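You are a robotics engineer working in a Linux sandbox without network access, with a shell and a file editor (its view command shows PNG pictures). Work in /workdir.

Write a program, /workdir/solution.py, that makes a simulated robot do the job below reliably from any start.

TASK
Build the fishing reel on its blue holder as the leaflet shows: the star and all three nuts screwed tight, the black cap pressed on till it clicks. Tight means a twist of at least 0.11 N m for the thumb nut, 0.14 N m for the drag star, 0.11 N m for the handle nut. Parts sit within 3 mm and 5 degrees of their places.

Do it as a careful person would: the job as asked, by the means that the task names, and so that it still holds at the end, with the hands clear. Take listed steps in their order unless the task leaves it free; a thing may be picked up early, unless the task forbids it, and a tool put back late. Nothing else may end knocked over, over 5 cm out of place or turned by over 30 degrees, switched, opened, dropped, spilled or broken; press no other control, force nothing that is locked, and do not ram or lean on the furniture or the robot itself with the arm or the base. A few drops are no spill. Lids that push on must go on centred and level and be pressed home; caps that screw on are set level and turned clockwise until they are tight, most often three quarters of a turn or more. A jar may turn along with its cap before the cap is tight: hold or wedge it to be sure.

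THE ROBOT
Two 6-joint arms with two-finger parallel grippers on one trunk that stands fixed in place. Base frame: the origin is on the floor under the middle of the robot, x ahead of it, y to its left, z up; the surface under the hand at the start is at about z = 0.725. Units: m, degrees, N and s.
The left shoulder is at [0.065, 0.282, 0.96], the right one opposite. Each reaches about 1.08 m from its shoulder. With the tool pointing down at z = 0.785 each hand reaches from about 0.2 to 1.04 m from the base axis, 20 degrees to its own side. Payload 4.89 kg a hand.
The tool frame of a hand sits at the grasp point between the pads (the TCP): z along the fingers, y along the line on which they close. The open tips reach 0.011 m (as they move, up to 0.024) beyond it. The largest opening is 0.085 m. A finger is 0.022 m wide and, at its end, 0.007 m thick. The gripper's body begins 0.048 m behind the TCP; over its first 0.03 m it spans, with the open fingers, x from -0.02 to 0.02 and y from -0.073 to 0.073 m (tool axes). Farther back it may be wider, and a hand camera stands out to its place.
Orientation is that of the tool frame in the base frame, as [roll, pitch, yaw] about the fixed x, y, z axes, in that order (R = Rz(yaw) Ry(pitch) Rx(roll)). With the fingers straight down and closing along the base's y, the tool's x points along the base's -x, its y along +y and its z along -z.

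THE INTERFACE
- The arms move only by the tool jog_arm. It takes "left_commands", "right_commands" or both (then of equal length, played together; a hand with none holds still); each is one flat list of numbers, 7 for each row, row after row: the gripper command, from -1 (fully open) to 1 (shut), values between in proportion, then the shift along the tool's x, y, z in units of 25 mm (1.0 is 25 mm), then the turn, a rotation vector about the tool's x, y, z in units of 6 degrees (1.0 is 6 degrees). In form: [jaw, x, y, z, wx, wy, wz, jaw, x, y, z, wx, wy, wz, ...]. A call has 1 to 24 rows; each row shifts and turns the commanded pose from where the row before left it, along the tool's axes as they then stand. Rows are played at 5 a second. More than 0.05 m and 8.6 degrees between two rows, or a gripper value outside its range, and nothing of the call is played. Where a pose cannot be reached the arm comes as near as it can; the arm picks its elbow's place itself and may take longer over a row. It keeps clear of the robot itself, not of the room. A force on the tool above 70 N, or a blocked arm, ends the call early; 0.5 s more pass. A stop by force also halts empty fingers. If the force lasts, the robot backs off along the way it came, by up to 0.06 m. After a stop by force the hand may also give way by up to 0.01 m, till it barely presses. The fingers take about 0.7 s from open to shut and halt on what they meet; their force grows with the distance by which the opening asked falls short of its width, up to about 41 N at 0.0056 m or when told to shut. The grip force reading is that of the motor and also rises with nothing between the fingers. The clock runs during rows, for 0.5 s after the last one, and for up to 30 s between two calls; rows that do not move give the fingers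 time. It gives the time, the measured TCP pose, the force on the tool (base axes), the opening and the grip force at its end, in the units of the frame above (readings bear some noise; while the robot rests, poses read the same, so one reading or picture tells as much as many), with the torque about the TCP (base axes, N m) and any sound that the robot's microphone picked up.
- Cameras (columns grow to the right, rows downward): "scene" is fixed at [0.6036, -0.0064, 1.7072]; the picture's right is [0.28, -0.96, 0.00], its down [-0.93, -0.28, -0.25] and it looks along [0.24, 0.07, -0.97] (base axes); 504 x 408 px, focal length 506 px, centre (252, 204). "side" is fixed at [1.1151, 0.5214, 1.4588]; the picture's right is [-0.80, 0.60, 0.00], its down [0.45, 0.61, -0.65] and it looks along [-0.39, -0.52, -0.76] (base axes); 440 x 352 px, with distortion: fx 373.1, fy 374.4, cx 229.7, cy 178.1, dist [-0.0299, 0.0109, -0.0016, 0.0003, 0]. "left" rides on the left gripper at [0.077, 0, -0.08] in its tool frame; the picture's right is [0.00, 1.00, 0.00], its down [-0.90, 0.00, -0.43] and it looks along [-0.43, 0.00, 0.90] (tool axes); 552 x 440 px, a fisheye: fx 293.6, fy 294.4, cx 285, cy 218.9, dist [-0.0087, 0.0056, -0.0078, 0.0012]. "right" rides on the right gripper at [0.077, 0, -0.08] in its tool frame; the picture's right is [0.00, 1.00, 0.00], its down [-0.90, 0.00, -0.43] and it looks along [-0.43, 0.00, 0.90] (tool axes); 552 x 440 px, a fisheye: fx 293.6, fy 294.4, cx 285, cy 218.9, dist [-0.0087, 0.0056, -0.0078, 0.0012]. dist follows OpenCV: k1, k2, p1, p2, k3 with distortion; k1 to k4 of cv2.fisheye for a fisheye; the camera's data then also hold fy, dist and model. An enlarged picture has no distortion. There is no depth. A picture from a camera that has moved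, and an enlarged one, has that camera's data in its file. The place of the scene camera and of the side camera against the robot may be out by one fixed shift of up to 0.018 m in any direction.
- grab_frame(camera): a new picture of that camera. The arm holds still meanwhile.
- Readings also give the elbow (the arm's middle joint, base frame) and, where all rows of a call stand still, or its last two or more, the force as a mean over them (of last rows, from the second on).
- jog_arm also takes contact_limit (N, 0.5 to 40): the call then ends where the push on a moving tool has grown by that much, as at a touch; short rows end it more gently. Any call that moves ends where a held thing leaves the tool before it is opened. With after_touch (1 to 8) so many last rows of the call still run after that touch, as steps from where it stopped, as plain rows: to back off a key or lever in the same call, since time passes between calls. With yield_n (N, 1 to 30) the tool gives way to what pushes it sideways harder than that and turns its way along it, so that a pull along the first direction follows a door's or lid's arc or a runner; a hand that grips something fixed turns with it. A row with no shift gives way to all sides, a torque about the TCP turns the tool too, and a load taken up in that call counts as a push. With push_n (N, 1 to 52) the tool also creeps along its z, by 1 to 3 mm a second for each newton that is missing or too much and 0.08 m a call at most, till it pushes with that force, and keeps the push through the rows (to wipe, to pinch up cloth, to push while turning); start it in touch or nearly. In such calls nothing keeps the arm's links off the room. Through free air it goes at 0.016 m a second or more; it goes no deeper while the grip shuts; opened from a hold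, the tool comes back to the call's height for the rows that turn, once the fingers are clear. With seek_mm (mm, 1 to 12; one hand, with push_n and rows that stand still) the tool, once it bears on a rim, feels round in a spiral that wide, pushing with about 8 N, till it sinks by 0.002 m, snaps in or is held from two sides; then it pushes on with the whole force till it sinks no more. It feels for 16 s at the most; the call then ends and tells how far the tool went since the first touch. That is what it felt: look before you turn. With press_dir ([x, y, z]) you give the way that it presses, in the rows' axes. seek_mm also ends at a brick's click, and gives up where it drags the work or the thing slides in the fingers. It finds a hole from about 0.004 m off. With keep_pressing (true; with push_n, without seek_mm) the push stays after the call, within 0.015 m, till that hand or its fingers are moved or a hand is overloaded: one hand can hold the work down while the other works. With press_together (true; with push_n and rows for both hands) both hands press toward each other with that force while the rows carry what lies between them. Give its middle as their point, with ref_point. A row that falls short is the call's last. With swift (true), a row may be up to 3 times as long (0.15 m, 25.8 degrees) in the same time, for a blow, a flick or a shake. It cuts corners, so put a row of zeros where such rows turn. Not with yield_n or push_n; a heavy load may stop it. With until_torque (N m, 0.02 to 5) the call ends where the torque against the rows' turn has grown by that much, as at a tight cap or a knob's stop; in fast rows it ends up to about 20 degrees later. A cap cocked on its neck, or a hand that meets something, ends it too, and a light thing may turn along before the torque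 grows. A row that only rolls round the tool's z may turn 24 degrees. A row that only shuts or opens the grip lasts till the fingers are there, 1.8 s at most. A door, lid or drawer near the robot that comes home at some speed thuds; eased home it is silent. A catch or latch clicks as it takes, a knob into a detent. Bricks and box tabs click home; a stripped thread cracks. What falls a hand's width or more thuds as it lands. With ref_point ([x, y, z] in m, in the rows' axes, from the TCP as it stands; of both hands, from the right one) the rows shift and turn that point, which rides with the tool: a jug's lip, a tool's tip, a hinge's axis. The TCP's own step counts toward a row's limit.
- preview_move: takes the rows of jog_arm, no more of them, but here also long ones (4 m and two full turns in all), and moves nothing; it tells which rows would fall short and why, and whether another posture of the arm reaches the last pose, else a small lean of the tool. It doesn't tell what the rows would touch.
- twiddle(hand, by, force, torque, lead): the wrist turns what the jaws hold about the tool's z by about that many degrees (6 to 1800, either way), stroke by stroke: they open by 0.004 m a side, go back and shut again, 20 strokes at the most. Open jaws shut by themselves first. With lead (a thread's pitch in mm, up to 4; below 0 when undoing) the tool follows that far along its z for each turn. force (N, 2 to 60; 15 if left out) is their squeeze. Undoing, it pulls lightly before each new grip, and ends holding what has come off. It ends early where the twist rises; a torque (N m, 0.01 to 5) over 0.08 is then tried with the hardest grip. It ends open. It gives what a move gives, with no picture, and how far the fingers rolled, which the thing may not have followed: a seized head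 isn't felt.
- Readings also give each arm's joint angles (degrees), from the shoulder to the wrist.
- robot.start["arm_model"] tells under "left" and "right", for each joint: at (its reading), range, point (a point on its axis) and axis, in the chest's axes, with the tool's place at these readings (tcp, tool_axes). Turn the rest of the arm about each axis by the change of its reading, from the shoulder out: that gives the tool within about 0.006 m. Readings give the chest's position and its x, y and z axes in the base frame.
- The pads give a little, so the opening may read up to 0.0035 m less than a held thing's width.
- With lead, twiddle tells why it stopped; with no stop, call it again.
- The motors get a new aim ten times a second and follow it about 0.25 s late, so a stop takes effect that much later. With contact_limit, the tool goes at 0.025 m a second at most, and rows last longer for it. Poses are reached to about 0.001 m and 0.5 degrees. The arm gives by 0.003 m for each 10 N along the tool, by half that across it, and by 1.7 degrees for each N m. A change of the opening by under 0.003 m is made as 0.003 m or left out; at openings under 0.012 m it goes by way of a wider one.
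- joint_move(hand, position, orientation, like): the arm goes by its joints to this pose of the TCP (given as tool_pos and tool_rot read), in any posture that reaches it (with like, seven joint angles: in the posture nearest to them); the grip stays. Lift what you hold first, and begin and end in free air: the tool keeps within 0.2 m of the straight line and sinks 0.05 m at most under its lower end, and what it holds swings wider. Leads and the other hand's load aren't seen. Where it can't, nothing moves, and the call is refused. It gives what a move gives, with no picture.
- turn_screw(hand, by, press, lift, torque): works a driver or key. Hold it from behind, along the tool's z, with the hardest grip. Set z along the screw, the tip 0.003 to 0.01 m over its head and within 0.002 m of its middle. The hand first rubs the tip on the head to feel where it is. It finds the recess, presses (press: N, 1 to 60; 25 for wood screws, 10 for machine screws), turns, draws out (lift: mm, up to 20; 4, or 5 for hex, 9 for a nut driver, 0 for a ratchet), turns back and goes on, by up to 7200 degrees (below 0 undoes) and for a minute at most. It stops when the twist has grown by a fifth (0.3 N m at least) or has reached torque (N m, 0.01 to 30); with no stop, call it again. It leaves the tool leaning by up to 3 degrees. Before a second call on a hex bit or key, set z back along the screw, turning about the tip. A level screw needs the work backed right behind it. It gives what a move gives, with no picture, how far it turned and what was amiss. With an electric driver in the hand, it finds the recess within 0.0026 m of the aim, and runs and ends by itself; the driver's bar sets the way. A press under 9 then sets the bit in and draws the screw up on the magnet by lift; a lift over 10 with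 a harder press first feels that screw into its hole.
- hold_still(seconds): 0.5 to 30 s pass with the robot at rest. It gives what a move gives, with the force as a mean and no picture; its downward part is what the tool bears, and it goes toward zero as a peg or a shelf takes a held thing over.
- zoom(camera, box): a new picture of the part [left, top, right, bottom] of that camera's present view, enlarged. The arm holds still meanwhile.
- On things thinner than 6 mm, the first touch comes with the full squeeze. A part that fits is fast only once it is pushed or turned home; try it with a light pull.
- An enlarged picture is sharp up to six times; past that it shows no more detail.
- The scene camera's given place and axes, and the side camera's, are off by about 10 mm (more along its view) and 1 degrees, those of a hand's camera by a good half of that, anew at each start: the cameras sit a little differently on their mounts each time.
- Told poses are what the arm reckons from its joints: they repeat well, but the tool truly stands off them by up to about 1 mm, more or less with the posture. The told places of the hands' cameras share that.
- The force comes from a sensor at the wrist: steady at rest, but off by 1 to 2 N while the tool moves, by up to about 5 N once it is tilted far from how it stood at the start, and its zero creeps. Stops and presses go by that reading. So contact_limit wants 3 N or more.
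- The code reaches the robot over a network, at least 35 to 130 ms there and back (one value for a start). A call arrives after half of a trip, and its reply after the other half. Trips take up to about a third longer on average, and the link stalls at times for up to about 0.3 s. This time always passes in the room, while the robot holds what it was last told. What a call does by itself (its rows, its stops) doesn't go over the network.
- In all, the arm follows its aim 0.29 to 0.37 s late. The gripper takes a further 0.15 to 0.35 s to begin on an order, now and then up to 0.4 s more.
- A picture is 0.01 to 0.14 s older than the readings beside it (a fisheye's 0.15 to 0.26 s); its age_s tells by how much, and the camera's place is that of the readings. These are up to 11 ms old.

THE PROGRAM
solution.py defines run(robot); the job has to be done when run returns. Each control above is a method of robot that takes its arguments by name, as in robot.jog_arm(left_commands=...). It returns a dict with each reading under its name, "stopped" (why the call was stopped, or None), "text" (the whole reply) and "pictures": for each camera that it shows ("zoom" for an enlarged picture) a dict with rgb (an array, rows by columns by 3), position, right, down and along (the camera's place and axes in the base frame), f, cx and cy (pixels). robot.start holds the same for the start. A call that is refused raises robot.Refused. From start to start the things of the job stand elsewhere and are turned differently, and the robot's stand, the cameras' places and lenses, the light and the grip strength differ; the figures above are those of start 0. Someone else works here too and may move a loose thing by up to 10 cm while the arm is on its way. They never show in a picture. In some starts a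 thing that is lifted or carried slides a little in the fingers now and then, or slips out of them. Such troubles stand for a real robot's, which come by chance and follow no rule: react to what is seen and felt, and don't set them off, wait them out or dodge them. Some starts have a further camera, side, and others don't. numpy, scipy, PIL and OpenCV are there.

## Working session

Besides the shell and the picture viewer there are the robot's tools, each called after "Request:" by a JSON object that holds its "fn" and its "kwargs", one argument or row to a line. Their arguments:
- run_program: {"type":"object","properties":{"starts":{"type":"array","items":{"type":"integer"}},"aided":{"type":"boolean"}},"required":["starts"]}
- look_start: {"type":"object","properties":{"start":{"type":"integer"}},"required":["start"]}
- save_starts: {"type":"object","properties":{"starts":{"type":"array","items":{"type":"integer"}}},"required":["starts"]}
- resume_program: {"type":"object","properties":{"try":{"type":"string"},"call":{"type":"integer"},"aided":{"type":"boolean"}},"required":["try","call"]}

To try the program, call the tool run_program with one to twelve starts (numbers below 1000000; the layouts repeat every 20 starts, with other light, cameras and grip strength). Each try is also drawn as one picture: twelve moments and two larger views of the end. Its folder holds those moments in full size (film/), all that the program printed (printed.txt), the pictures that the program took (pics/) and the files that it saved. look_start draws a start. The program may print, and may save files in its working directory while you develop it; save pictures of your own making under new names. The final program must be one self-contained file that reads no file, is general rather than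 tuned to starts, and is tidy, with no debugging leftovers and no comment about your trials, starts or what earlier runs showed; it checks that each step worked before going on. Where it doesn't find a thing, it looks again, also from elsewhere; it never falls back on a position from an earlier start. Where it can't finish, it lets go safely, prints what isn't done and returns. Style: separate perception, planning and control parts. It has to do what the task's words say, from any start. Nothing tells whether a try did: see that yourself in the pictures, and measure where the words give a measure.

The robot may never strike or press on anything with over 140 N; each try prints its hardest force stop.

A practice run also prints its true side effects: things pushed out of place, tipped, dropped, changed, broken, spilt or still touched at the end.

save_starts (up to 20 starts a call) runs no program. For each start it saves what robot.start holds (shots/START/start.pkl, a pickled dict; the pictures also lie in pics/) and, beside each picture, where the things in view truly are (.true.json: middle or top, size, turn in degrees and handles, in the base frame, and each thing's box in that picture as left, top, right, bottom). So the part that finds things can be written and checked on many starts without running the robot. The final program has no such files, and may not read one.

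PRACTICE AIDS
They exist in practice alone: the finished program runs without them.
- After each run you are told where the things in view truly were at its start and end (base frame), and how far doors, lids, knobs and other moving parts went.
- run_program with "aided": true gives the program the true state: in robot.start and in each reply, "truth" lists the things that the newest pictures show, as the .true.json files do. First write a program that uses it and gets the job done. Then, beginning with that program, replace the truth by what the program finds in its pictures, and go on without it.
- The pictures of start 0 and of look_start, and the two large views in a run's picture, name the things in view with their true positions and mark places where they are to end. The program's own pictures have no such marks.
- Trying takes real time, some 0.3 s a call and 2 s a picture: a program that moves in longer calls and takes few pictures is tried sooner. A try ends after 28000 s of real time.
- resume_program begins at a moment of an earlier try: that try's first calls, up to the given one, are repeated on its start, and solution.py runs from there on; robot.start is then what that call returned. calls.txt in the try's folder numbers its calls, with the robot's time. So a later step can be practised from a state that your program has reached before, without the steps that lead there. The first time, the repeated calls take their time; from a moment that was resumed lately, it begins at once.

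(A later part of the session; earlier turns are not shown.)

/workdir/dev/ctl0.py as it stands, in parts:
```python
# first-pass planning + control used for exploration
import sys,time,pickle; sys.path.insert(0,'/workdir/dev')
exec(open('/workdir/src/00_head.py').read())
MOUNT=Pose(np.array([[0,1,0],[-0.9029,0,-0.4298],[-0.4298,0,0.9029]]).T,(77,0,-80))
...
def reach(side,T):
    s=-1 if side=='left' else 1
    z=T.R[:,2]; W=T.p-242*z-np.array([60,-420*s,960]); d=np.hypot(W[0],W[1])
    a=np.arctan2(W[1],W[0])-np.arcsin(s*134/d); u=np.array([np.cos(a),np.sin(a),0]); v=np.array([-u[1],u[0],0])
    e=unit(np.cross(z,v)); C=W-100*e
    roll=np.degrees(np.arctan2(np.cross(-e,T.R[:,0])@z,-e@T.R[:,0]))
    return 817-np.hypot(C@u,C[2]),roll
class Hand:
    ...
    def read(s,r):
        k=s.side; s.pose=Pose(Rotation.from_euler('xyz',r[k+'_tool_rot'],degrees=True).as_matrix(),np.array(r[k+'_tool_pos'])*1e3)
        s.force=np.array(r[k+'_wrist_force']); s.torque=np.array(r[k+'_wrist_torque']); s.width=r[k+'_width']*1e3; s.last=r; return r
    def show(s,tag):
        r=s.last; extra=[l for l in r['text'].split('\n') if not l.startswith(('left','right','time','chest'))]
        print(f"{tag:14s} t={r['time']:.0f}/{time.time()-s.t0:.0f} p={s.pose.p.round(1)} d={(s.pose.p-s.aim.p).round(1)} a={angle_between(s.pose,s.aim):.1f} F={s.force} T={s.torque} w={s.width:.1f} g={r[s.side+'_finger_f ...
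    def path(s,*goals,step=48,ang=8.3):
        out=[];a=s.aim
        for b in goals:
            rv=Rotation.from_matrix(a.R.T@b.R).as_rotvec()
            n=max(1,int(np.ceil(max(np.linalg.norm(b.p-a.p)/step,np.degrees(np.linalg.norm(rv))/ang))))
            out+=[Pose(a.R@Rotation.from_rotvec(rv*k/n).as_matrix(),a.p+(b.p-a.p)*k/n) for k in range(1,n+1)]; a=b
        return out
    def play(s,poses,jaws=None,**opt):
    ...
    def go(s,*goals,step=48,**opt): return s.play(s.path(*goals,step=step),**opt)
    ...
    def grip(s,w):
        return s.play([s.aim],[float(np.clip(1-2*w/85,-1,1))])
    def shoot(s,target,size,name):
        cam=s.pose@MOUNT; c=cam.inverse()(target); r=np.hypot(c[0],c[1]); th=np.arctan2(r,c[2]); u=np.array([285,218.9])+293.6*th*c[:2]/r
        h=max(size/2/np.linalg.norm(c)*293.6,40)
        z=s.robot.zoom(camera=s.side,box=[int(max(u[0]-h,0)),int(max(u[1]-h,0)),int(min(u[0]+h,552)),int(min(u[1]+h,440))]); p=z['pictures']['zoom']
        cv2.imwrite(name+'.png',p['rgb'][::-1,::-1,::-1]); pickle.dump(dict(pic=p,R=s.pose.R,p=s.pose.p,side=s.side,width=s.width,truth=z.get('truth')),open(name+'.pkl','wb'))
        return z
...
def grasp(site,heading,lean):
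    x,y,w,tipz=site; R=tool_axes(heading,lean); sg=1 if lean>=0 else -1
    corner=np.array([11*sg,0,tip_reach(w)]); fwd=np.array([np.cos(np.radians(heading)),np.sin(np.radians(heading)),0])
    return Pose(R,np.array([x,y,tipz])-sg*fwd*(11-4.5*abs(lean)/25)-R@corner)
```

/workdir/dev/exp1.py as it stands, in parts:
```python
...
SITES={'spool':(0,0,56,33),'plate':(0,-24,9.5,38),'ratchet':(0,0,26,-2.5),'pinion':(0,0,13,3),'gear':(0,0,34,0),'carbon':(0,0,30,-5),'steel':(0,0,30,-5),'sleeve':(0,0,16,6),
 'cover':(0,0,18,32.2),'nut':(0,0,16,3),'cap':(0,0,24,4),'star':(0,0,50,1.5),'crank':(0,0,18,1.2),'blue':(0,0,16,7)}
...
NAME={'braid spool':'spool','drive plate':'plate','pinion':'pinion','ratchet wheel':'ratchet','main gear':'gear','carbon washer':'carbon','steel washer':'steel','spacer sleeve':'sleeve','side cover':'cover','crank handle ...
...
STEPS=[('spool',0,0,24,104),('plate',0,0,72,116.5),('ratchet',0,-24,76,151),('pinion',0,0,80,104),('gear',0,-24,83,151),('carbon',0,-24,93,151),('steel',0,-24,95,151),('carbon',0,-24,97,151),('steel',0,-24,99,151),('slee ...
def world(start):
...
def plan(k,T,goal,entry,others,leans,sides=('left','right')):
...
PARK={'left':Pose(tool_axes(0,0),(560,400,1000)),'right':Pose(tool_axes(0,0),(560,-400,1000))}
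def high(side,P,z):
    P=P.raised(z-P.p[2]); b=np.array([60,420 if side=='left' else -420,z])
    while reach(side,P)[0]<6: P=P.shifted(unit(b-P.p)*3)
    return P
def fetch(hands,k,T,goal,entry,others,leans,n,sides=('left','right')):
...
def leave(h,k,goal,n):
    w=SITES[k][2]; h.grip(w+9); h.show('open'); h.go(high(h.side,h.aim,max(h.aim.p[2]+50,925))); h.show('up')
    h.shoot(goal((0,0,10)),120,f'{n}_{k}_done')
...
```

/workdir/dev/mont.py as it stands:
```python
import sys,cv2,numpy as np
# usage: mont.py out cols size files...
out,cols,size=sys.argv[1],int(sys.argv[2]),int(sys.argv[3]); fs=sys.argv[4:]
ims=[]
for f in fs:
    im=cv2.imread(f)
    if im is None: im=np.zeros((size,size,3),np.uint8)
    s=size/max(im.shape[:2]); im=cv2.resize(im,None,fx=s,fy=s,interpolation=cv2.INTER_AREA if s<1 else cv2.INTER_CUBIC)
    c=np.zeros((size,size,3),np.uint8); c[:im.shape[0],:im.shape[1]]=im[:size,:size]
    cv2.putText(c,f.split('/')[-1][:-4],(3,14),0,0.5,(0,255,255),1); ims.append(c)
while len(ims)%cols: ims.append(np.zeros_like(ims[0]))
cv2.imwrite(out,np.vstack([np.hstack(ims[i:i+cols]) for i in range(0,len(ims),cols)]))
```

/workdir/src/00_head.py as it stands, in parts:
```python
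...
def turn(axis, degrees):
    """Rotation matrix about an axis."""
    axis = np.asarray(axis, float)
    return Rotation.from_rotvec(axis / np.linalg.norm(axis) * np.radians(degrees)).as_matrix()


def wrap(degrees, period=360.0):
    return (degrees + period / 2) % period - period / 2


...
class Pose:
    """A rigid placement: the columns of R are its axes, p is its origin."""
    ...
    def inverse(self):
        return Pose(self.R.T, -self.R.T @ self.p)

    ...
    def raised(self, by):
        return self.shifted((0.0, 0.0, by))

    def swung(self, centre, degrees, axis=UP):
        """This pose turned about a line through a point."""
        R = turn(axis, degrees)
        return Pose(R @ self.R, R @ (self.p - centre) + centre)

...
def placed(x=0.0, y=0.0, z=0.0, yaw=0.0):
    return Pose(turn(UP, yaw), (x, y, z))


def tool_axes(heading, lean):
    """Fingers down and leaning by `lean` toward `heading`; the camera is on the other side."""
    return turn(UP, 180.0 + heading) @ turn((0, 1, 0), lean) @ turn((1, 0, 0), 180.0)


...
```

View /workdir/tmp/m1.png

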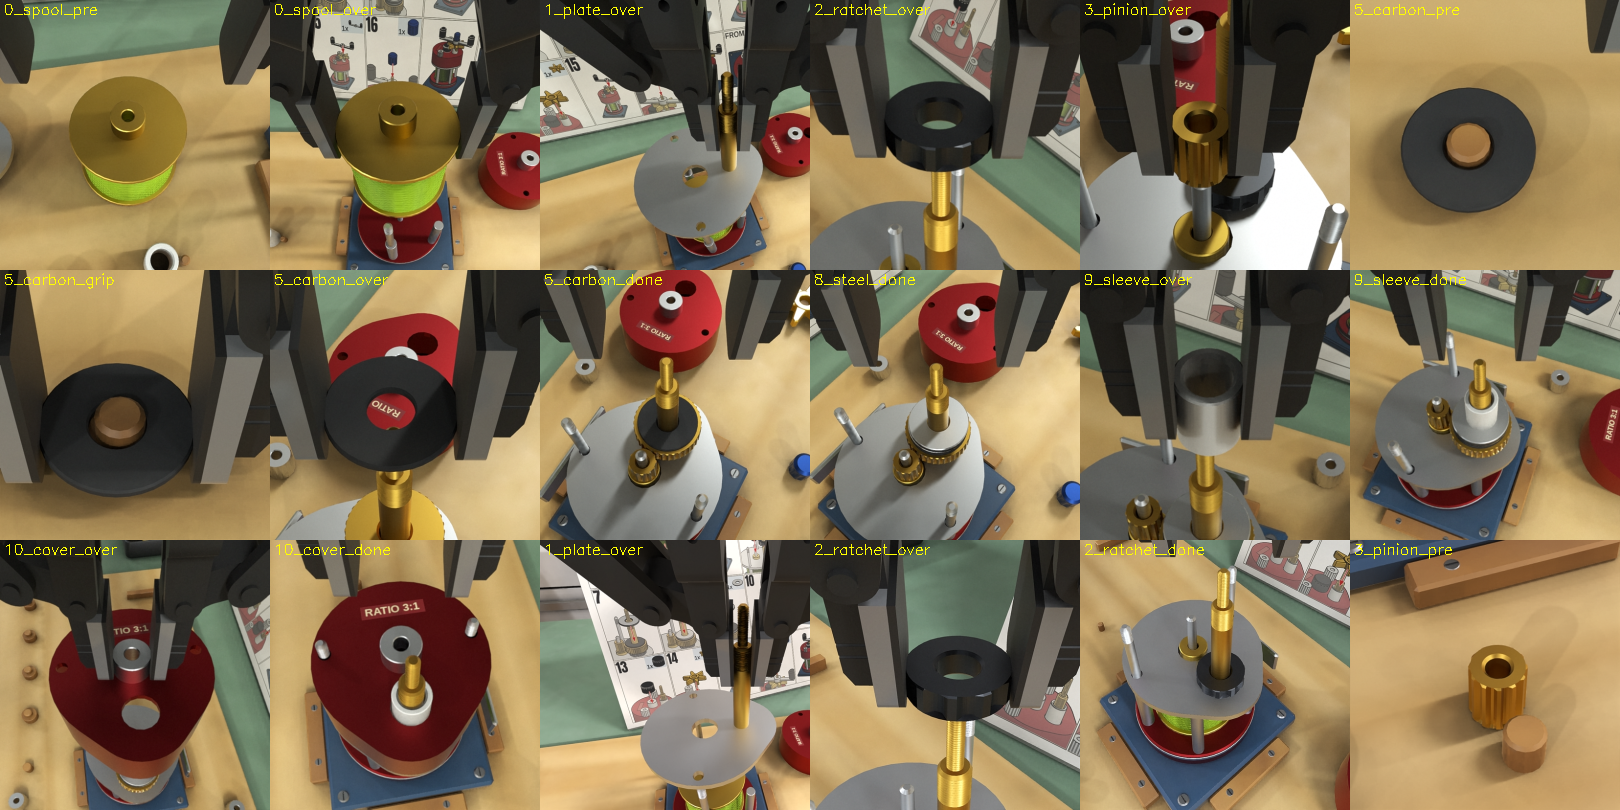

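```bash
cd /workdir
python3 - <<'EOF'
import pickle,numpy as np,json,cv2
d=pickle.load(open('runs/009_start9/8_steel_done.pkl','rb')); t=d['truth']; t=t['things'] if isinstance(t,dict) else t
print([(x['name'],x['centre']) for x in t])
for s in (9,):
    d=pickle.load(open(f'shots/{s}/start.pkl','rb')); im=d['pictures']['scene']['rgb'].astype(int)
    T=json.load(open(f'shots/{s}/pics/000_scene.true.json'))['things']
    T=[t for t in T if t['centre'][2]<0.75]
    H,_=cv2.findHomography(np.array([[(t['box'][0]+t['box'][2])/2,(t['box'][1]+t['box'][3])/2] for t in T]),np.array([t['centre'][:2] for t in T]))
    m=((im[...,2]>im[...,0]+30)&(im[...,2]>im[...,1]+25)&(im[...,0]<70)).astype(np.uint8)
    n,l,st,ce=cv2.connectedComponentsWithStats(m)
    for i in range(1,n):
        if st[i,4]>15: print(st[i],cv2.perspectiveTransform(ce[i][None,None],H))
EOF
tail -3 runs/009_start9/calls.txt
```

```text
[('braid spool', [0.79, 0.001, 0.789]), ('drive plate', [0.79, -0.003, 0.848]), ('pinion', [0.789, 0.001, 0.824]), ('ratchet wheel', [0.789, -0.024, 0.816]), ('main gear', [0.789, -0.023, 0.825]), ('carbon washer', [0.789, -0.023, 0.831]), ('steel washer', [0.79, -0.023, 0.833]), ('carbon washer', [0.789, -0.024, 0.835]), ('steel washer', [0.789, -0.024, 0.837]), ('spacer sleeve', [0.776, 0.128, 0.747]), ('side cover', [0.848, -0.131, 0.757]), ('crank handle', [0.771, -0.265, 0.751]), ('thumb nut', [0.669, -0.015, 0.743]), ('thumb nut', [0.885, -0.059, 0.743]), ('spool cap', [0.895, -0.308, 0.744]), ('drag star', [0.76, -0.205, 0.746])]
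[291 192   6   7  29] [[[ 0.70946986 -0.06993343]]]
171 226.4 s jog_arm
172 227.5 s jog_arm
173 227.6 s zoom
```

```bash
cd /workdir; cat > dev/exp2.py <<'EOF'
from exp1 import *
np.set_printoptions(suppress=True)
def setup(robot,start=9):
    import json
    robot.start=robot.hold_still(seconds=0.5)
    L,H=world({'truth':json.load(open(f'/workdir/shots/{start}/pics/000_scene.true.json'))})
    hands={s:Hand(robot,s) for s in PARK}; built=[['holder',H]]
    for h in hands.values(): h.jaw=1-2*h.width/85
    for n,(k,x,y,z,tip) in enumerate(STEPS):
        L.remove(next(i for i in L if i[0]==k)); built.append([k,H@placed(x,y,z)])
    L.append(['blue',placed(709.5,-70,737)])
    return L,H,hands,built
def tw(h,**k):
    h.read(h.robot.twiddle(hand=h.side,**k)); h.aim=h.pose; h.jaw=1-2*h.width/85; h.show('twiddle'); print('   rot',h.last[h.side+'_tool_rot'])
def run(robot):
    L,H,hands,built=setup(robot)
    def take(k,x,y,z,tip,n):
        it=next(i for i in L if i[0]==k); L.remove(it); goal=H@placed(x,y,z)
        r=fetch(hands,k,it[1],goal,737+tip,L+built,(0,8),n,sides=('right',)); built.append([k,goal]); return (*r,goal)
    h,G,Q,E,drop,goal=take('nut',-33.4,5.9,107,116.5,11)
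    h.go(Q,step=3,contact_limit=5); h.show(f'in {h.pose.p[2]-Q.p[2]:.1f}')
    h.shoot(goal((0,0,10)),50,'11_on')
    for i in range(2):
        tw(h,by=1440,force=30,torque=0.15,lead=0.8); print('   height',h.pose.p[2]-Q.p[2])
        h.shoot(goal((0,0,10)),50,f'11_tw{i}')
    leave(h,'nut',goal,11)
    h,G,Q,E,drop,goal=take('nut',33.4,5.9,107,116.5,12)
    h.go(Q,step=3,contact_limit=5); h.show(f'in {h.pose.p[2]-Q.p[2]:.1f}')
    h.go(h.aim.raised(-1.5)); h.show('push')
    base=h.aim
    for s in range(8):
        for q in range(3):
            h.play([h.aim.swung(goal.p,-20*k).raised(-0.8*20*k/360) for k in (1,2,3)],until_torque=0.15); h.show(f'st{s} {h.pose.p[2]-Q.p[2]:.1f}')
            if h.last['stopped']: break
        if h.last['stopped']: break
        h.grip(24); h.play([h.aim.swung(goal.p,20*k) for k in range(1,10)]); h.grip(0)
    h.shoot(goal((0,0,10)),50,'12_end')
    leave(h,'nut',goal,12)
EOF
cat > solution.py <<'EOF'
import sys; sys.path.insert(0,'/workdir/dev')
from exp2 import run
EOF
sed -i "s/extra=\[l for l in r\['text'\].split('\\\\n') if not l.startswith(('left','right','time','chest'))\]/extra=[l for l in r['text'].split('\\\\n') if not l.startswith(('left','right','time','chest','stopped'))]/; s/^import sys,time,pickle;/import numpy; numpy.set_printoptions(suppress=True)\nimport sys,time,pickle;/" dev/ctl0.py
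```

```text
(no output)
```

Request:
{"fn": "resume_program", "kwargs": {
  "try": "009_start9",
  "call": 173,
  "aided": true
}}

```text
start 9: the program ran to its end; ended at 467 s after 87 calls; force stops 0; side effects: none; picture: runs/010_start9/film.png
truly, at the start (base frame, m): braid spool middle [0.836, 0.134, 0.765], turned -14.0 degrees; drive plate middle [0.85, 0.241, 0.786], turned -90.0 degrees; pinion middle [0.713, 0.033, 0.744], turned 138.0 degrees; ratchet wheel middle [0.76, 0.18, 0.745], turned -90.0 degrees; main gear middle [0.76, 0.255, 0.747], turned -90.0 degrees; carbon washer middle [0.68, 0.27, 0.746], turned -90.0 degrees; steel washer middle [0.68, 0.146, 0.746], turned -90.0 degrees; carbon washer middle [0.68, 0.208, 0.746], turned -90.0 degrees; steel washer middle [0.68, 0.084, 0.746], turned -90.0 degrees; spacer sleeve middle [0.776, 0.128, 0.747], turned 96.0 degrees; side cover middle [0.848, -0.131, 0.757], turned -90.0 degrees; crank handle middle [0.771, -0.265, 0.751], turned -11.0 degrees; thumb nut middle [0.669, -0.015, 0.743], turned 83.0 degrees; thumb nut middle [0.885, -0.059, 0.743], turned -178.0 degrees; spool cap middle [0.895, -0.308, 0.744], turned 154.0 degrees; drag star middle [0.76, -0.205, 0.746], turned -90.0 degrees
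truly, at the end (base frame, m): braid spool middle [0.79, 0.0, 0.789], turned -4.0 degrees; drive plate middle [0.79, -0.004, 0.848], turned -90.0 degrees; pinion middle [0.79, 0.0, 0.824], turned 58.0 degrees; ratchet wheel middle [0.79, -0.025, 0.816], turned -69.0 degrees; main gear middle [0.79, -0.025, 0.825], turned -139.0 degrees; carbon washer middle [0.79, -0.025, 0.831], turned -148.0 degrees; steel washer middle [0.791, -0.025, 0.833], turned -123.0 degrees; carbon washer middle [0.79, -0.025, 0.834], turned -124.0 degrees; steel washer middle [0.79, -0.025, 0.836], turned -124.0 degrees; spacer sleeve middle [0.79, -0.025, 0.847], turned 87.0 degrees; side cover middle [0.79, -0.004, 0.833], turned -90.0 degrees; crank handle middle [0.771, -0.265, 0.751], turned -11.0 degrees; thumb nut middle [0.756, 0.006, 0.85], turned -63.0 degrees; thumb nut middle [0.823, 0.006, 0.851], turned -178.0 degrees; spool cap middle [0.895, -0.308, 0.744], turned 154.0 degrees; drag star middle [0.76, -0.205, 0.746], turned -90.0 degrees
0.8] T=[ 0.01 -0.06  0.01] w=14.8 g=41.1  
st2 1.2        t=412/925 p=[823.1   5.5 872.8] d=[-0.4  0.1  0.9] a=4.6 F=[ 2.8  4.1 -0.2] T=[-0.05 -0.07  0.  ] w=14.8 g=40.8  
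st2 1.0        t=413/936 p=[823.    5.5 872.6] d=[ 0.  -0.1  0.8] a=4.7 F=[ 1.9  3.7 -0.2] T=[ 0.01 -0.07  0.01] w=14.8 g=40.6  
st3 1.3        t=420/960 p=[823.4   5.5 872.9] d=[-0.5 -0.2  1.2] a=4.5 F=[-0.8 -0.9 -0.3] T=[ 0.04 -0.08  0.01] w=14.8 g=40.8  
st3 1.2        t=422/970 p=[823.1   5.4 872.8] d=[-0.4 -0.   1.3] a=4.7 F=[ 0.2  0.6 -0.2] T=[-0.05  0.01  0.02] w=14.8 g=40.7  
st3 1.0        t=423/983 p=[822.7   5.4 872.6] d=[-0.3 -0.2  1.2] a=4.5 F=[ 1.7  3.2 -0.1] T=[-0.02 -0.09  0.03] w=14.8 g=41.0  
st4 1.2        t=430/1012 p=[823.9   5.  872.8] d=[ 0.  -0.7  1.5] a=4.6 F=[-0.5  0.  -0.1] T=[-0.05 -0.04  0.01] w=14.8 g=40.3  
st4 1.3        t=431/1023 p=[823.1   4.8 872.9] d=[-0.4 -0.6  1.8] a=4.5 F=[-1.   0.   0.1] T=[-0.05  0.    0.01] w=14.8 g=40.5  
st4 0.9        t=432/1036 p=[822.3   5.2 872.5] d=[-0.7 -0.4  1.5] a=4.7 F=[-0.7  1.   0.1] T=[-0.04 -0.01  0.01] w=14.8 g=40.8  
st5 0.9        t=438/1064 p=[823.5   5.4 872.5] d=[-0.4 -0.3  1.6] a=4.7 F=[-0.6 -0.7 -0.1] T=[ 0.03 -0.07  0.01] w=14.8 g=41.0  
st5 0.9        t=440/1076 p=[823.2   5.1 872.5] d=[-0.3 -0.3  1.8] a=4.6 F=[-0.5  0.2 -0.1] T=[-0.07 -0.03 -0.01] w=14.8 g=40.9  
st5 0.8        t=441/1085 p=[822.7   5.3 872.4] d=[-0.3 -0.3  1.8] a=4.7 F=[-0.2  0.6  0. ] T=[-0.03 -0.02  0.02] w=14.8 g=40.7  
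st6 1.1        t=448/1107 p=[823.8   5.2 872.7] d=[-0.1 -0.5  2.2] a=4.6 F=[-0.6 -1.5 -0.1] T=[-0.02  0.02  0.01] w=14.8 g=41.1  
st6 1.0        t=449/1120 p=[823.    4.6 872.6] d=[-0.5 -0.8  2.3] a=4.5 F=[-1.6 -0.5  0. ] T=[-0.03 -0.05  0.02] w=14.8 g=40.2  
st6 0.9        t=450/1131 p=[822.3   5.5 872.5] d=[-0.7 -0.1  2.3] a=4.6 F=[-0.8  1.  -0.2] T=[-0.03 -0.01  0.01] w=14.8 g=40.5  
st7 1.5        t=457/1154 p=[823.7   5.5 873.1] d=[-0.2 -0.2  3. ] a=4.8 F=[-0.4 -0.6  0. ] T=[-0.04 -0.05  0.01] w=14.8 g=40.4  
st7 1.5        t=458/1163 p=[823.2   5.1 873.1] d=[-0.3 -0.3  3.2] a=4.5 F=[-1.   0.1 -0.2] T=[-0.09  0.05  0.  ] w=14.8 g=40.8  
st7 1.3        t=459/1176 p=[822.7   5.2 872.9] d=[-0.3 -0.4  3.1] a=4.6 F=[-0.5  0.4 -0.1] T=[-0.03  0.01 -0.01] w=14.8 g=40.7  
open           t=466/1201 p=[823.3   6.3 872.8] d=[-0.5  0.1  3. ] a=4.4 F=[0.  0.  0.5] T=[-0.01  0.    0.  ] w=24.8 g=0.1  
up             t=467/1202 p=[823.8   6.3 927.9] d=[0.  0.1 2.9] a=4.4 F=[-0.2  0.1 -0.5] T=[-0.01 -0.03  0.  ] w=24.8 g=0.0
```

```bash
cd /workdir/runs/010_start9; head -30 printed.txt | cut -c1-330; python3 ../../dev/mont.py /workdir/tmp/m1.png 4 300 11_nut_over.png 11_on.png 11_tw0.png 11_tw1.png 11_nut_done.png 12_nut_over.png 12_end.png 12_nut_done.png
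```

```text
== 11 nut right lean 0 pickheading 20 place 20 drop 0.0
down           t=236/8 p=[669.2 -15.9 763.9] d=[ 0.2 -0.9 -0.7] a=0.2 F=[ 0.1  0.1 -0.3] T=[-0.01  0.01 -0.01] w=26.8 g=0.0  
grip           t=238/20 p=[669.2 -15.9 764.2] d=[ 0.2 -0.9 -0.4] a=0.2 F=[0.  0.3 0.1] T=[-0.04 -0.03 -0.01] w=14.8 g=40.8  
lift           t=239/25 p=[668.8 -16.1 789.4] d=[-0.2 -1.1 -0.2] a=0.2 F=[ 0.   0.4 -0.6] T=[-0.06  0.01 -0.02] w=14.8 g=40.7  
over           t=242/29 p=[756.5   5.  889.1] d=[-0.1 -0.9  0. ] a=0.2 F=[-0.4 -0.1 -0.1] T=[ 0.01 -0.05 -0.01] w=14.8 g=41.0  
in 7.3         t=244/38 p=[756.2   5.8 878.9] d=[0. 0. 0.] a=0.0 F=[-1.2  0.8  0.7] T=[ 0.01 -0.08 -0.01] w=14.8 g=40.4 stopped in row 6 (right hand): the force on the tool changed by as much as was asked; the commanded pose now l 
twiddle        t=308/365 p=[756.5   6.5 876.7] d=[0. 0. 0.] a=0.0 F=[-0.2  0.2 -0.2] T=[-0.03 -0.04  0.  ] w=24.1 g=0.1  ['fingers rolled: 1050.0', 'strokes: 7']
   rot [-179.5, 0.5, 50.0]
   height 5.138863567971612
twiddle        t=371/737 p=[756.9   5.6 874.7] d=[0. 0. 0.] a=0.0 F=[-0.3  0.3 -0.7] T=[-0.04 -0.04 -0.01] w=22.7 g=0.1  ['fingers rolled: 900.0', 'strokes: 6']
   rot [-179.2, -0.1, 49.6]
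   height 3.1388635679716117
open           t=372/740 p=[756.9   5.6 874.7] d=[0. 0. 0.] a=0.0 F=[-0.5  0.3 -0.7] T=[-0.04 -0.07 -0.01] w=26.0 g=0.0  
up             t=373/741 p=[756.5   5.5 924.4] d=[-0.4 -0.1 -0.6] a=0.0 F=[-0.5  0.6 -0.4] T=[-0.1  -0.06 -0.01] w=26.0 g=0.1  
== 12 nut right lean 0 pickheading 20 place 20 drop 0.0
down           t=382/750 p=[885.2 -59.  764.8] d=[0.2 0.  0.2] a=0.2 F=[-0.5  0.1  0.3] T=[-0.01 -0.07  0.01] w=26.0 g=0.0  
grip           t=384/759 p=[885.2 -59.  764.8] d=[0.2 0.  0.2] a=0.2 F=[-0.4  0.1  0.6] T=[-0.01 -0.07  0.01] w=14.8 g=40.7  
lift           t=385/764 p=[884.9 -58.8 790.1] d=[-0.1  0.2  0.5] a=0.2 F=[ 0.   0.4 -0.7] T=[-0.04  0.   -0.01] w=14.8 g=41.1  
over           t=388/768 p=[823.3   6.  889. ] d=[-0.1  0.1 -0.1] a=0.2 F=[0.  0.3 0. ] T=[-0.04  0.    0.  ] w=14.8 g=41.2  
in 2.9         t=390/781 p=[823.8   6.2 874.5] d=[0. 0. 0.] a=0.0 F=[-0.2  0.2  0.2] T=[-0.01 -0.03  0.  ] w=14.8 g=40.7 stopped in row 6 (right hand): the force on the tool changed by as much as was asked; the commanded pose now l 
push           t=391/789 p=[823.8   6.2 874.5] d=[0.  0.  1.5] a=0.0 F=[-0.3  0.2  2.4] T=[-0.03  0.    0.  ] w=14.8 g=40.5  
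st0 2.8        t=392/802 p=[823.7   6.  874.4] d=[-0.2  0.3  1.5] a=0.2 F=[2.3 2.8 2.5] T=[-0.04 -0.03  0.01] w=14.8 g=41.2  
st0 2.6        t=394/815 p=[823.5   5.8 874.2] d=[0.  0.4 1.5] a=0.2 F=[2.3 2.8 1.7] T=[-0.05  0.04  0.01] w=14.8 g=40.6  
st0 2.4        t=395/828 p=[822.9   5.5 874. ] d=[-0.1 -0.1  1.4] a=5.0 F=[4.  4.3 2.7] T=[-0.05 -0.05  0.02] w=14.8 g=41.0  
st1 1.2        t=401/864 p=[823.7   5.3 872.8] d=[-0.2 -0.4  0.3] a=4.7 F=[2.9 3.8 0.4] T=[-0.02  0.    0.01] w=14.8 g=40.9  
st1 1.0        t=403/876 p=[823.1   4.8 872.6] d=[-0.4 -0.6  0.3] a=4.8 F=[2.4 3.8 0.5] T=[ 0.02 -0.01  0.01] w=14.8 g=40.5  
st1 0.9        t=404/889 p=[822.6   5.1 872.5] d=[-0.4 -0.5  0.3] a=4.4 F=[ 1.8  3.9 -0.3] T=[ 0.03 -0.09  0.02] w=14.8 g=40.6  
st2 1.3        t=411/913 p=[823.2   5.6 872.9] d=[-0.7 -0.1  0.8] a=4.7 F=[-3.1  1.6  0.8] T=[ 0.01 -0.06  0.01] w=14.8 g=41.1  
st2 1.2        t=412/925 p=[823.1   5.5 872.8] d=[-0.4  0.1  0.9] a=4.6 F=[ 2.8  4.1 -0.2] T=[-0.05 -0.07  0.  ] w=14.8 g=40.8  
st2 1.0        t=413/936 p=[823.    5.5 872.6] d=[ 0.  -0.1  0.8] a=4.7 F=[ 1.9  3.7 -0.2] T=[ 0.01 -0.07  0.01] w=14.8 g=40.6  
```

View /workdir/tmp/m1.png

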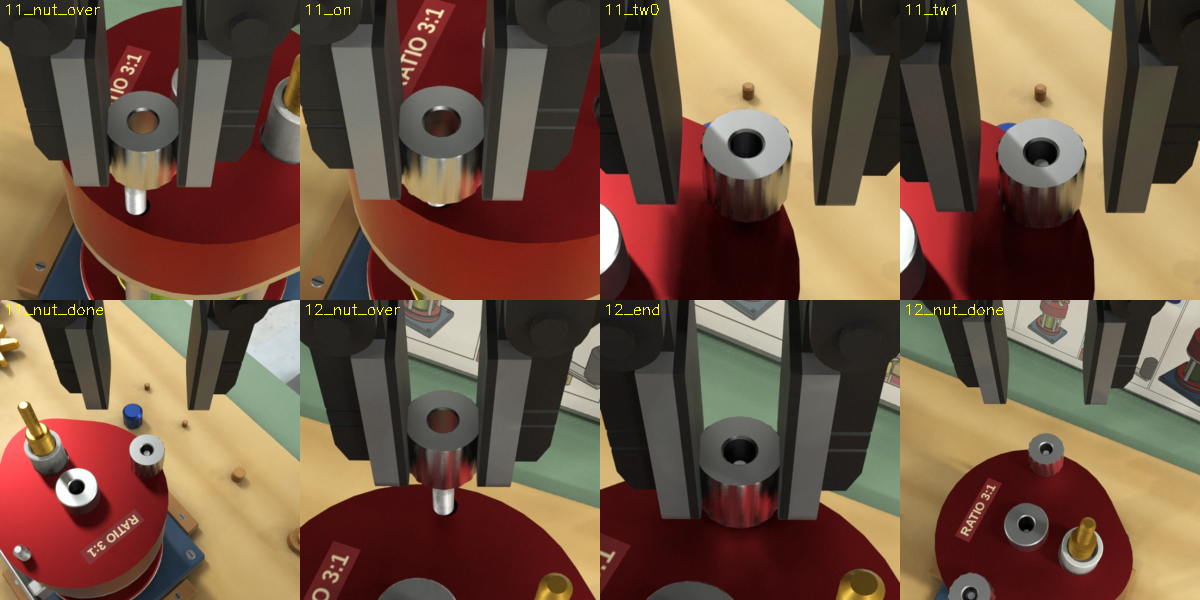

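```bash
cd /workdir
cat > dev/exp3.py <<'EOF'
from exp1 import *
import traceback
def truth_list(r):
    tr=r.get('truth') or []; return tr['things'] if isinstance(tr,dict) else tr
def topose(t):
    k=NAME[t['name']]; T=placed(t['centre'][0]*1e3,t['centre'][1]*1e3,t['foot_top_z'][0]*1e3,t['yaw']+90)
    if k in('plate','cover'): T=T@placed(0,3.5,0)
    return k,T
def tile(h,pts,name):
    c=(h.pose@MOUNT).inverse()(pts); r=np.hypot(c[:,0],c[:,1]); u=np.array([285,218.9])+293.6*(np.arctan2(r,c[:,2])/r)[:,None]*c[:,:2]
    lo,hi=np.maximum(u.min(0),0),np.minimum(u.max(0),[552,440])
    z=h.robot.zoom(camera=h.side,box=[int(lo[0]),int(lo[1]),int(hi[0]),int(hi[1])]); p=z['pictures']['zoom']
    cv2.imwrite(name+'.png',p['rgb'][::-1,::-1,::-1]); pickle.dump(dict(pic=p,R=h.pose.R,p=h.pose.p,side=h.side,width=h.width,truth=z.get('truth')),open(name+'.pkl','wb'))
def blue_pos(start):
    im=start['pictures']['scene']['rgb'].astype(int); p=start['pictures']['scene']
    C=np.array([p['right'],p['down'],p['along']]); T=truth_list(start)
    return im,p,C
def find_blue(h,pkls,H):
    best=None
    for f in pkls:
        d=pickle.load(open(f+'.pkl','rb')); p=d['pic']; im=p['rgb'].astype(int)
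        m=((im[...,2]>2.0*im[...,0]+8)&(im[...,2]>1.4*im[...,1])).astype(np.uint8); m=cv2.morphologyEx(m,cv2.MORPH_CLOSE,np.ones((5,5)))
        n,l,st,ce=cv2.connectedComponentsWithStats(m); cam=Pose(d['R'],d['p'])@MOUNT
        for i in range(1,n):
            v=cam.R@[(ce[i][0]-p['cx'])/p['f'],(ce[i][1]-p['cy'])/p['f'],1]; X=cam.p+v*(746-cam.p[2])/v[2]
            if st[i,4]>250 and np.abs(X-H.p)[:2].max()>62 and X[0]<H.p[0]+150 and (best is None or st[i,4]>best[0]): best=(st[i,4],X)
    return best and best[1]
def strokes(h,goal,Q,lean,n,tag,span,torque,w,count,push):
    c=goal.p
    for s in range(count):
        if lean==0:
            roll=reach(h.side,h.aim)[1]; 
            if s or tag.startswith('x'):
                h.grip(w+9); h.play([h.aim.swung(c,20*k) for k in range(1,span//20+1)]); h.aim=Pose(h.aim.R,[*h.aim.p[:2],h.pose.p[2]]); h.grip(0)
            sp=span if s else int((150-roll)//20*20 if w<40 else (150-roll)//60*60); sp=min(sp,span)
            rows=[h.aim.swung(c,-20*k) for k in range(1,sp//20+1)]
        else:
            if s: h.grip(w+9); h.play([h.aim.swung(c,7.5*k) for k in range(1,17)]); h.grip(0)
            sp=120 if s else 60
            rows=[h.aim.swung(c,-7.5*k).raised(0 if push else -0.8*7.5*k/360) for k in range(1,int(sp/7.5)+1)]
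        opt=dict(until_torque=torque)
        if push: opt.update(push_n=push,press_dir=(h.aim.R.T@-UP).tolist())
        a=h.aim; h.play(rows,**opt)
        if push and not h.last['stopped']: h.aim=h.aim.raised(h.pose.p[2]-h.aim.p[2])
        h.show(f'{tag}{s} {sp} h={h.pose.p[2]-Q.p[2]:.1f}')
        h.shoot(goal((0,0,10)),70,f'{n}_st{s}')
        if h.last['stopped']:
            print('   turned',wrap(h.pose.yaw-a.yaw),h.last['stopped'])
            h.play([h.aim.swung(c,-2*k) for k in range(1,13)],until_torque=torque); h.show('more'); print('   turned',wrap(h.pose.yaw-a.yaw))
            return
def run(robot):
    L,H=world(robot.start); hands={s:Hand(robot,s) for s in PARK}; built=[['holder',H]]
    var=int(round(L[0][1].yaw))%2 if False else int(sum(abs(i[1].yaw) for i in L))%2
    print('variant',var)
    names=[]
    W=max((i[1] for i in L if i[0]=='carbon'),key=lambda T:-T.p[1]).p+[0,0,2]
    for side,sg in (('left',1),('right',-1)):
        h=hands[side]; o=hands['left' if sg<0 else 'right']; o.go(PARK[o.side])
        h.go(Pose(tool_axes(0,15),H.p+[35,sg*170,263])); h.go(h.aim)
        for i,(x0,x1) in enumerate([(-180,20),(0,210)]):
            for j,(y0,y1) in enumerate([(-90,110),(90,280),(260,440)]):
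                names.append(f's_{side}_{i}{j}'); tile(h,np.array([H.p+[x,sg*y,0] for x in(x0,x1) for y in(y0,y1)]),names[-1])
        lean=next(l for l in range(0,40,5) if reach(side,Pose(tool_axes(-sg*20,l),W+[0,0,130]))[0]>20)
        for i,(dl,roll,d) in enumerate([(0,0,55),(0,-96,55),(0,96,55),(0,0,125),(22,0,65)]):
            R=tool_axes(-sg*20,lean+dl)@turn(UP,roll); h.go(Pose(R,W-d*R[:,2])); h.go(h.aim); h.shoot(W,60,f'c_{side}_{i}')
        h.go(h.aim.raised(130))
        for i,hd in enumerate((-sg*20,-sg*60)):
            lean=next(l for l in range(0,40,5) if reach(side,Pose(tool_axes(hd,l),H.p+[0,0,190]))[0]>8 or l==35)
            h.go(Pose(tool_axes(hd,lean),H.p+[0,0,190])); h.go(h.aim); h.shoot(H.p+[0,0,50],170,f'h_{side}_{i}')
    B=find_blue(h,names,H); print('blue',B)
    if B is not None: L.append(['blue',placed(B[0],B[1],737)])
    leans=(0,8,15,22,28)
    steps=STEPS+[('nut',-33.4,5.9,107,116.5),('cap',0,0,109,117),('star',0,-24,120.5,151),('crank',0,-24,131,151),('blue',0,-24,139,151),('nut',33.4,5.9,107,116.5)]
    for n,(k,x,y,z,tip) in enumerate(steps):
        goal=H@placed(x,y,z); screw=k in('nut','star','blue')
        for attempt in range(3):
            it=next((i for i in L if i[0]==k),None)
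            if it is None: return
            rest=[i for i in L if i is not it]
            if k=='blue':
                h=hands['right']; h.jaw=1-2*40/85
                for hd in (-45,45,-45):
                    P=it[1]@grasp(SITES[k],hd,0); h.go(high('right',h.aim,max(h.aim.p[2],P.p[2]+25)),P.raised(max(25,h.aim.p[2]-P.p[2])),P.raised(25)); h.go(P,contact_limit=6); h.grip(0); h.show('centre'); h.grip(40)
            if plan(k,it[1],goal,737+tip,rest+built,((0,8,15) if not(screw and var and k=='nut') else (15,22)) if screw else leans) is None: print('NOPLAN',k); return
            h,G,Q,E,drop=fetch(hands,k,it[1],goal,737+tip,rest+built,((0,8,15) if not(screw and var and k=='nut') else (15,22)) if screw else leans,n)
            tl=[t for t in truth_list(robot.zoom(camera=h.side,box=[100,50,450,400])) if NAME[t['name']]==k]
            want=h.pose@G.inverse()
            if tl:
                t=min(tl,key=lambda t:np.linalg.norm(topose(t)[1].p-want.p)); off=topose(t)[1].p-want.p
                print('   inhand',off.round(1),'tilt',t['tilt'],'yaw',round(wrap(topose(t)[1].yaw-want.yaw)),'SLIP' if np.abs(off).max()>2 or t['tilt']>2 else '')
            if abs(h.width-SITES[k][2])<4: break
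            print('LOST',k); h.grip(85); h.go(PARK[h.side]); tl=[t for t in truth_list(robot.grab_frame(camera='scene')) if NAME[t['name']]==k and np.linalg.norm(topose(t)[1].p[:2]-H.p[:2])>50]
            print('   now',[(t['centre'],t['tilt'],t['foot_top_z']) for t in tl])
            if not tl: return
            t=min(tl,key=lambda t:np.linalg.norm(topose(t)[1].p-it[1].p) if len([i for i in L if i[0]==k])==1 else -min(np.linalg.norm(topose(t)[1].p-i[1].p) for i in rest if i[0]==k))
            it[1]=topose(t)[1]
            if t['tilt']>10 and t['tilt']<170 or k in('carbon','steel'): return
        L.remove(it); lean=round(np.degrees(np.arccos(-Q.R[2,2])))
        end=Q.raised(drop if drop>0 else -1.5)
        if screw:
            h.go(end,step=4,contact_limit=5); h.show(f'in {h.pose.p[2]-Q.p[2]:.1f}')
            h.go(h.aim.raised(-3),step=1); h.show(f'push {h.pose.p[2]-Q.p[2]:.1f}')
            h.go(h.aim.raised(2),step=1);
            h.shoot(goal((0,0,10)),70,f'{n}_on')
            strokes(h,goal,Q,lean,n,k,280 if k!='star' else 240,0.15 if k!='star' else 0.18,SITES[k][2],7 if lean==0 else 14,3 if not var or k!='nut' else 0)
        elif k=='cap':
            h.go(end.raised(-3),step=4,contact_limit=5); h.show(f'in {h.pose.p[2]-Q.p[2]:.1f}')
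            for f in (10,20,30,40):
                h.play([h.aim]*8,push_n=f,press_dir=(h.aim.R.T@-UP).tolist()); h.aim=h.pose; h.show(f'press{f} {h.pose.p[2]-Q.p[2]:.1f}')
                if 'click' in h.last['text']: break
        else:
            for a in range(3):
                h.go(end,step=5,contact_limit=6+3*a); h.show(f'in {h.pose.p[2]-Q.p[2]:.1f}')
                if h.pose.p[2]-end.p[2]<3.5: break
                h.shoot((h.pose@G.inverse())((0,0,5)),110,f'{n}_{k}_stuck{a}')
            if h.pose.p[2]-end.p[2]>5: print('STUCK'); return
        leave(h,k,goal,n); built.append([k,goal])
_run=run
def run(robot):
    try: _run(robot)
    except Exception: traceback.print_exc(file=sys.stdout)
    print('\n'*3+' '*2500)
EOF
cat > solution.py <<'EOF'
import sys; sys.path.insert(0,'/workdir/dev')
from exp3 import run
EOF
cd dev; python3 - <<'EOF'
from exp3 import *
import json
for s in (2,4,5,6,9,10,11,12,13,15,17,18,19):
    L,H=world({'truth':json.load(open(f'/workdir/shots/{s}/pics/000_scene.true.json'))}); built=[['holder',H]]
    o=[]; var=int(sum(abs(i[1].yaw) for i in L))%2
    for n,(k,x,y,z,tip) in enumerate(STEPS+[('nut',-33.4,5.9,107,116.5),('cap',0,0,109,117),('star',0,-24,120.5,151),('crank',0,-24,131,151)]):
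        it=next((i for i in L if i[0]==k),None)
        if it is None: o.append('?'+k); continue
        L.remove(it); goal=H@placed(x,y,z); t=time.time()
        b=plan(k,it[1],goal,737+tip,L+built,(0,8,15,22,28)); built.append([k,goal])
        o.append(f'{b[1][0]}{b[2]}' if b else 'NO-'+k)
    print(s,var,*o)
EOF
```

```text
2 1 l0 l0 r15 l8 l0 l0 l0 l0 l0 r0 r0 NO-nut l28 r0 r0
4 0 l0 l0 l15 l8 l0 l0 l0 l0 l0 l0 r8 l0 l28 l0 r0
5 1 l0 l0 r15 NO-pinion l0 l0 l0 l0 l0 l15 r0 r0 r28 r0 r0
6 1 l0 l0 r15 l8 l0 l0 l0 l0 l0 r0 r0 r0 l28 r0 r0
9 0 l0 l0 r15 l8 l0 l0 l0 l0 l0 r0 r0 r0 r28 r0 r0
10 0 l0 l0 r15 r8 l0 l0 l0 l0 l0 r0 r0 NO-nut l28 r0 r0
11 1 l0 l0 r15 NO-pinion l0 l0 l0 l0 l0 r0 r0 r0 l28 r0 NO-crank
12 0 l0 l0 r15 l0 l0 l0 l0 l0 l0 r0 r0 r0 l28 r0 r0
13 0 l0 l0 r15 r8 l0 l0 l0 l0 l0 r0 r0 r8 l28 r0 r0
15 0 r15 l15 r15 NO-pinion r8 r0 r0 r0 r0 r0 r0 r15 r28 r0 r0
17 1 r15 l15 r15 NO-pinion r8 r0 r0 r0 r0 r0 r0 r0 NO-cap r0 r0
18 0 l0 l0 r15 l8 l0 l0 l0 l0 l0 r0 r0 r0 l28 r0 r0
19 1 l0 l0 r15 l8 l0 l0 r0 l0 r0 r0 r0 l0 r28 l0 r0
```

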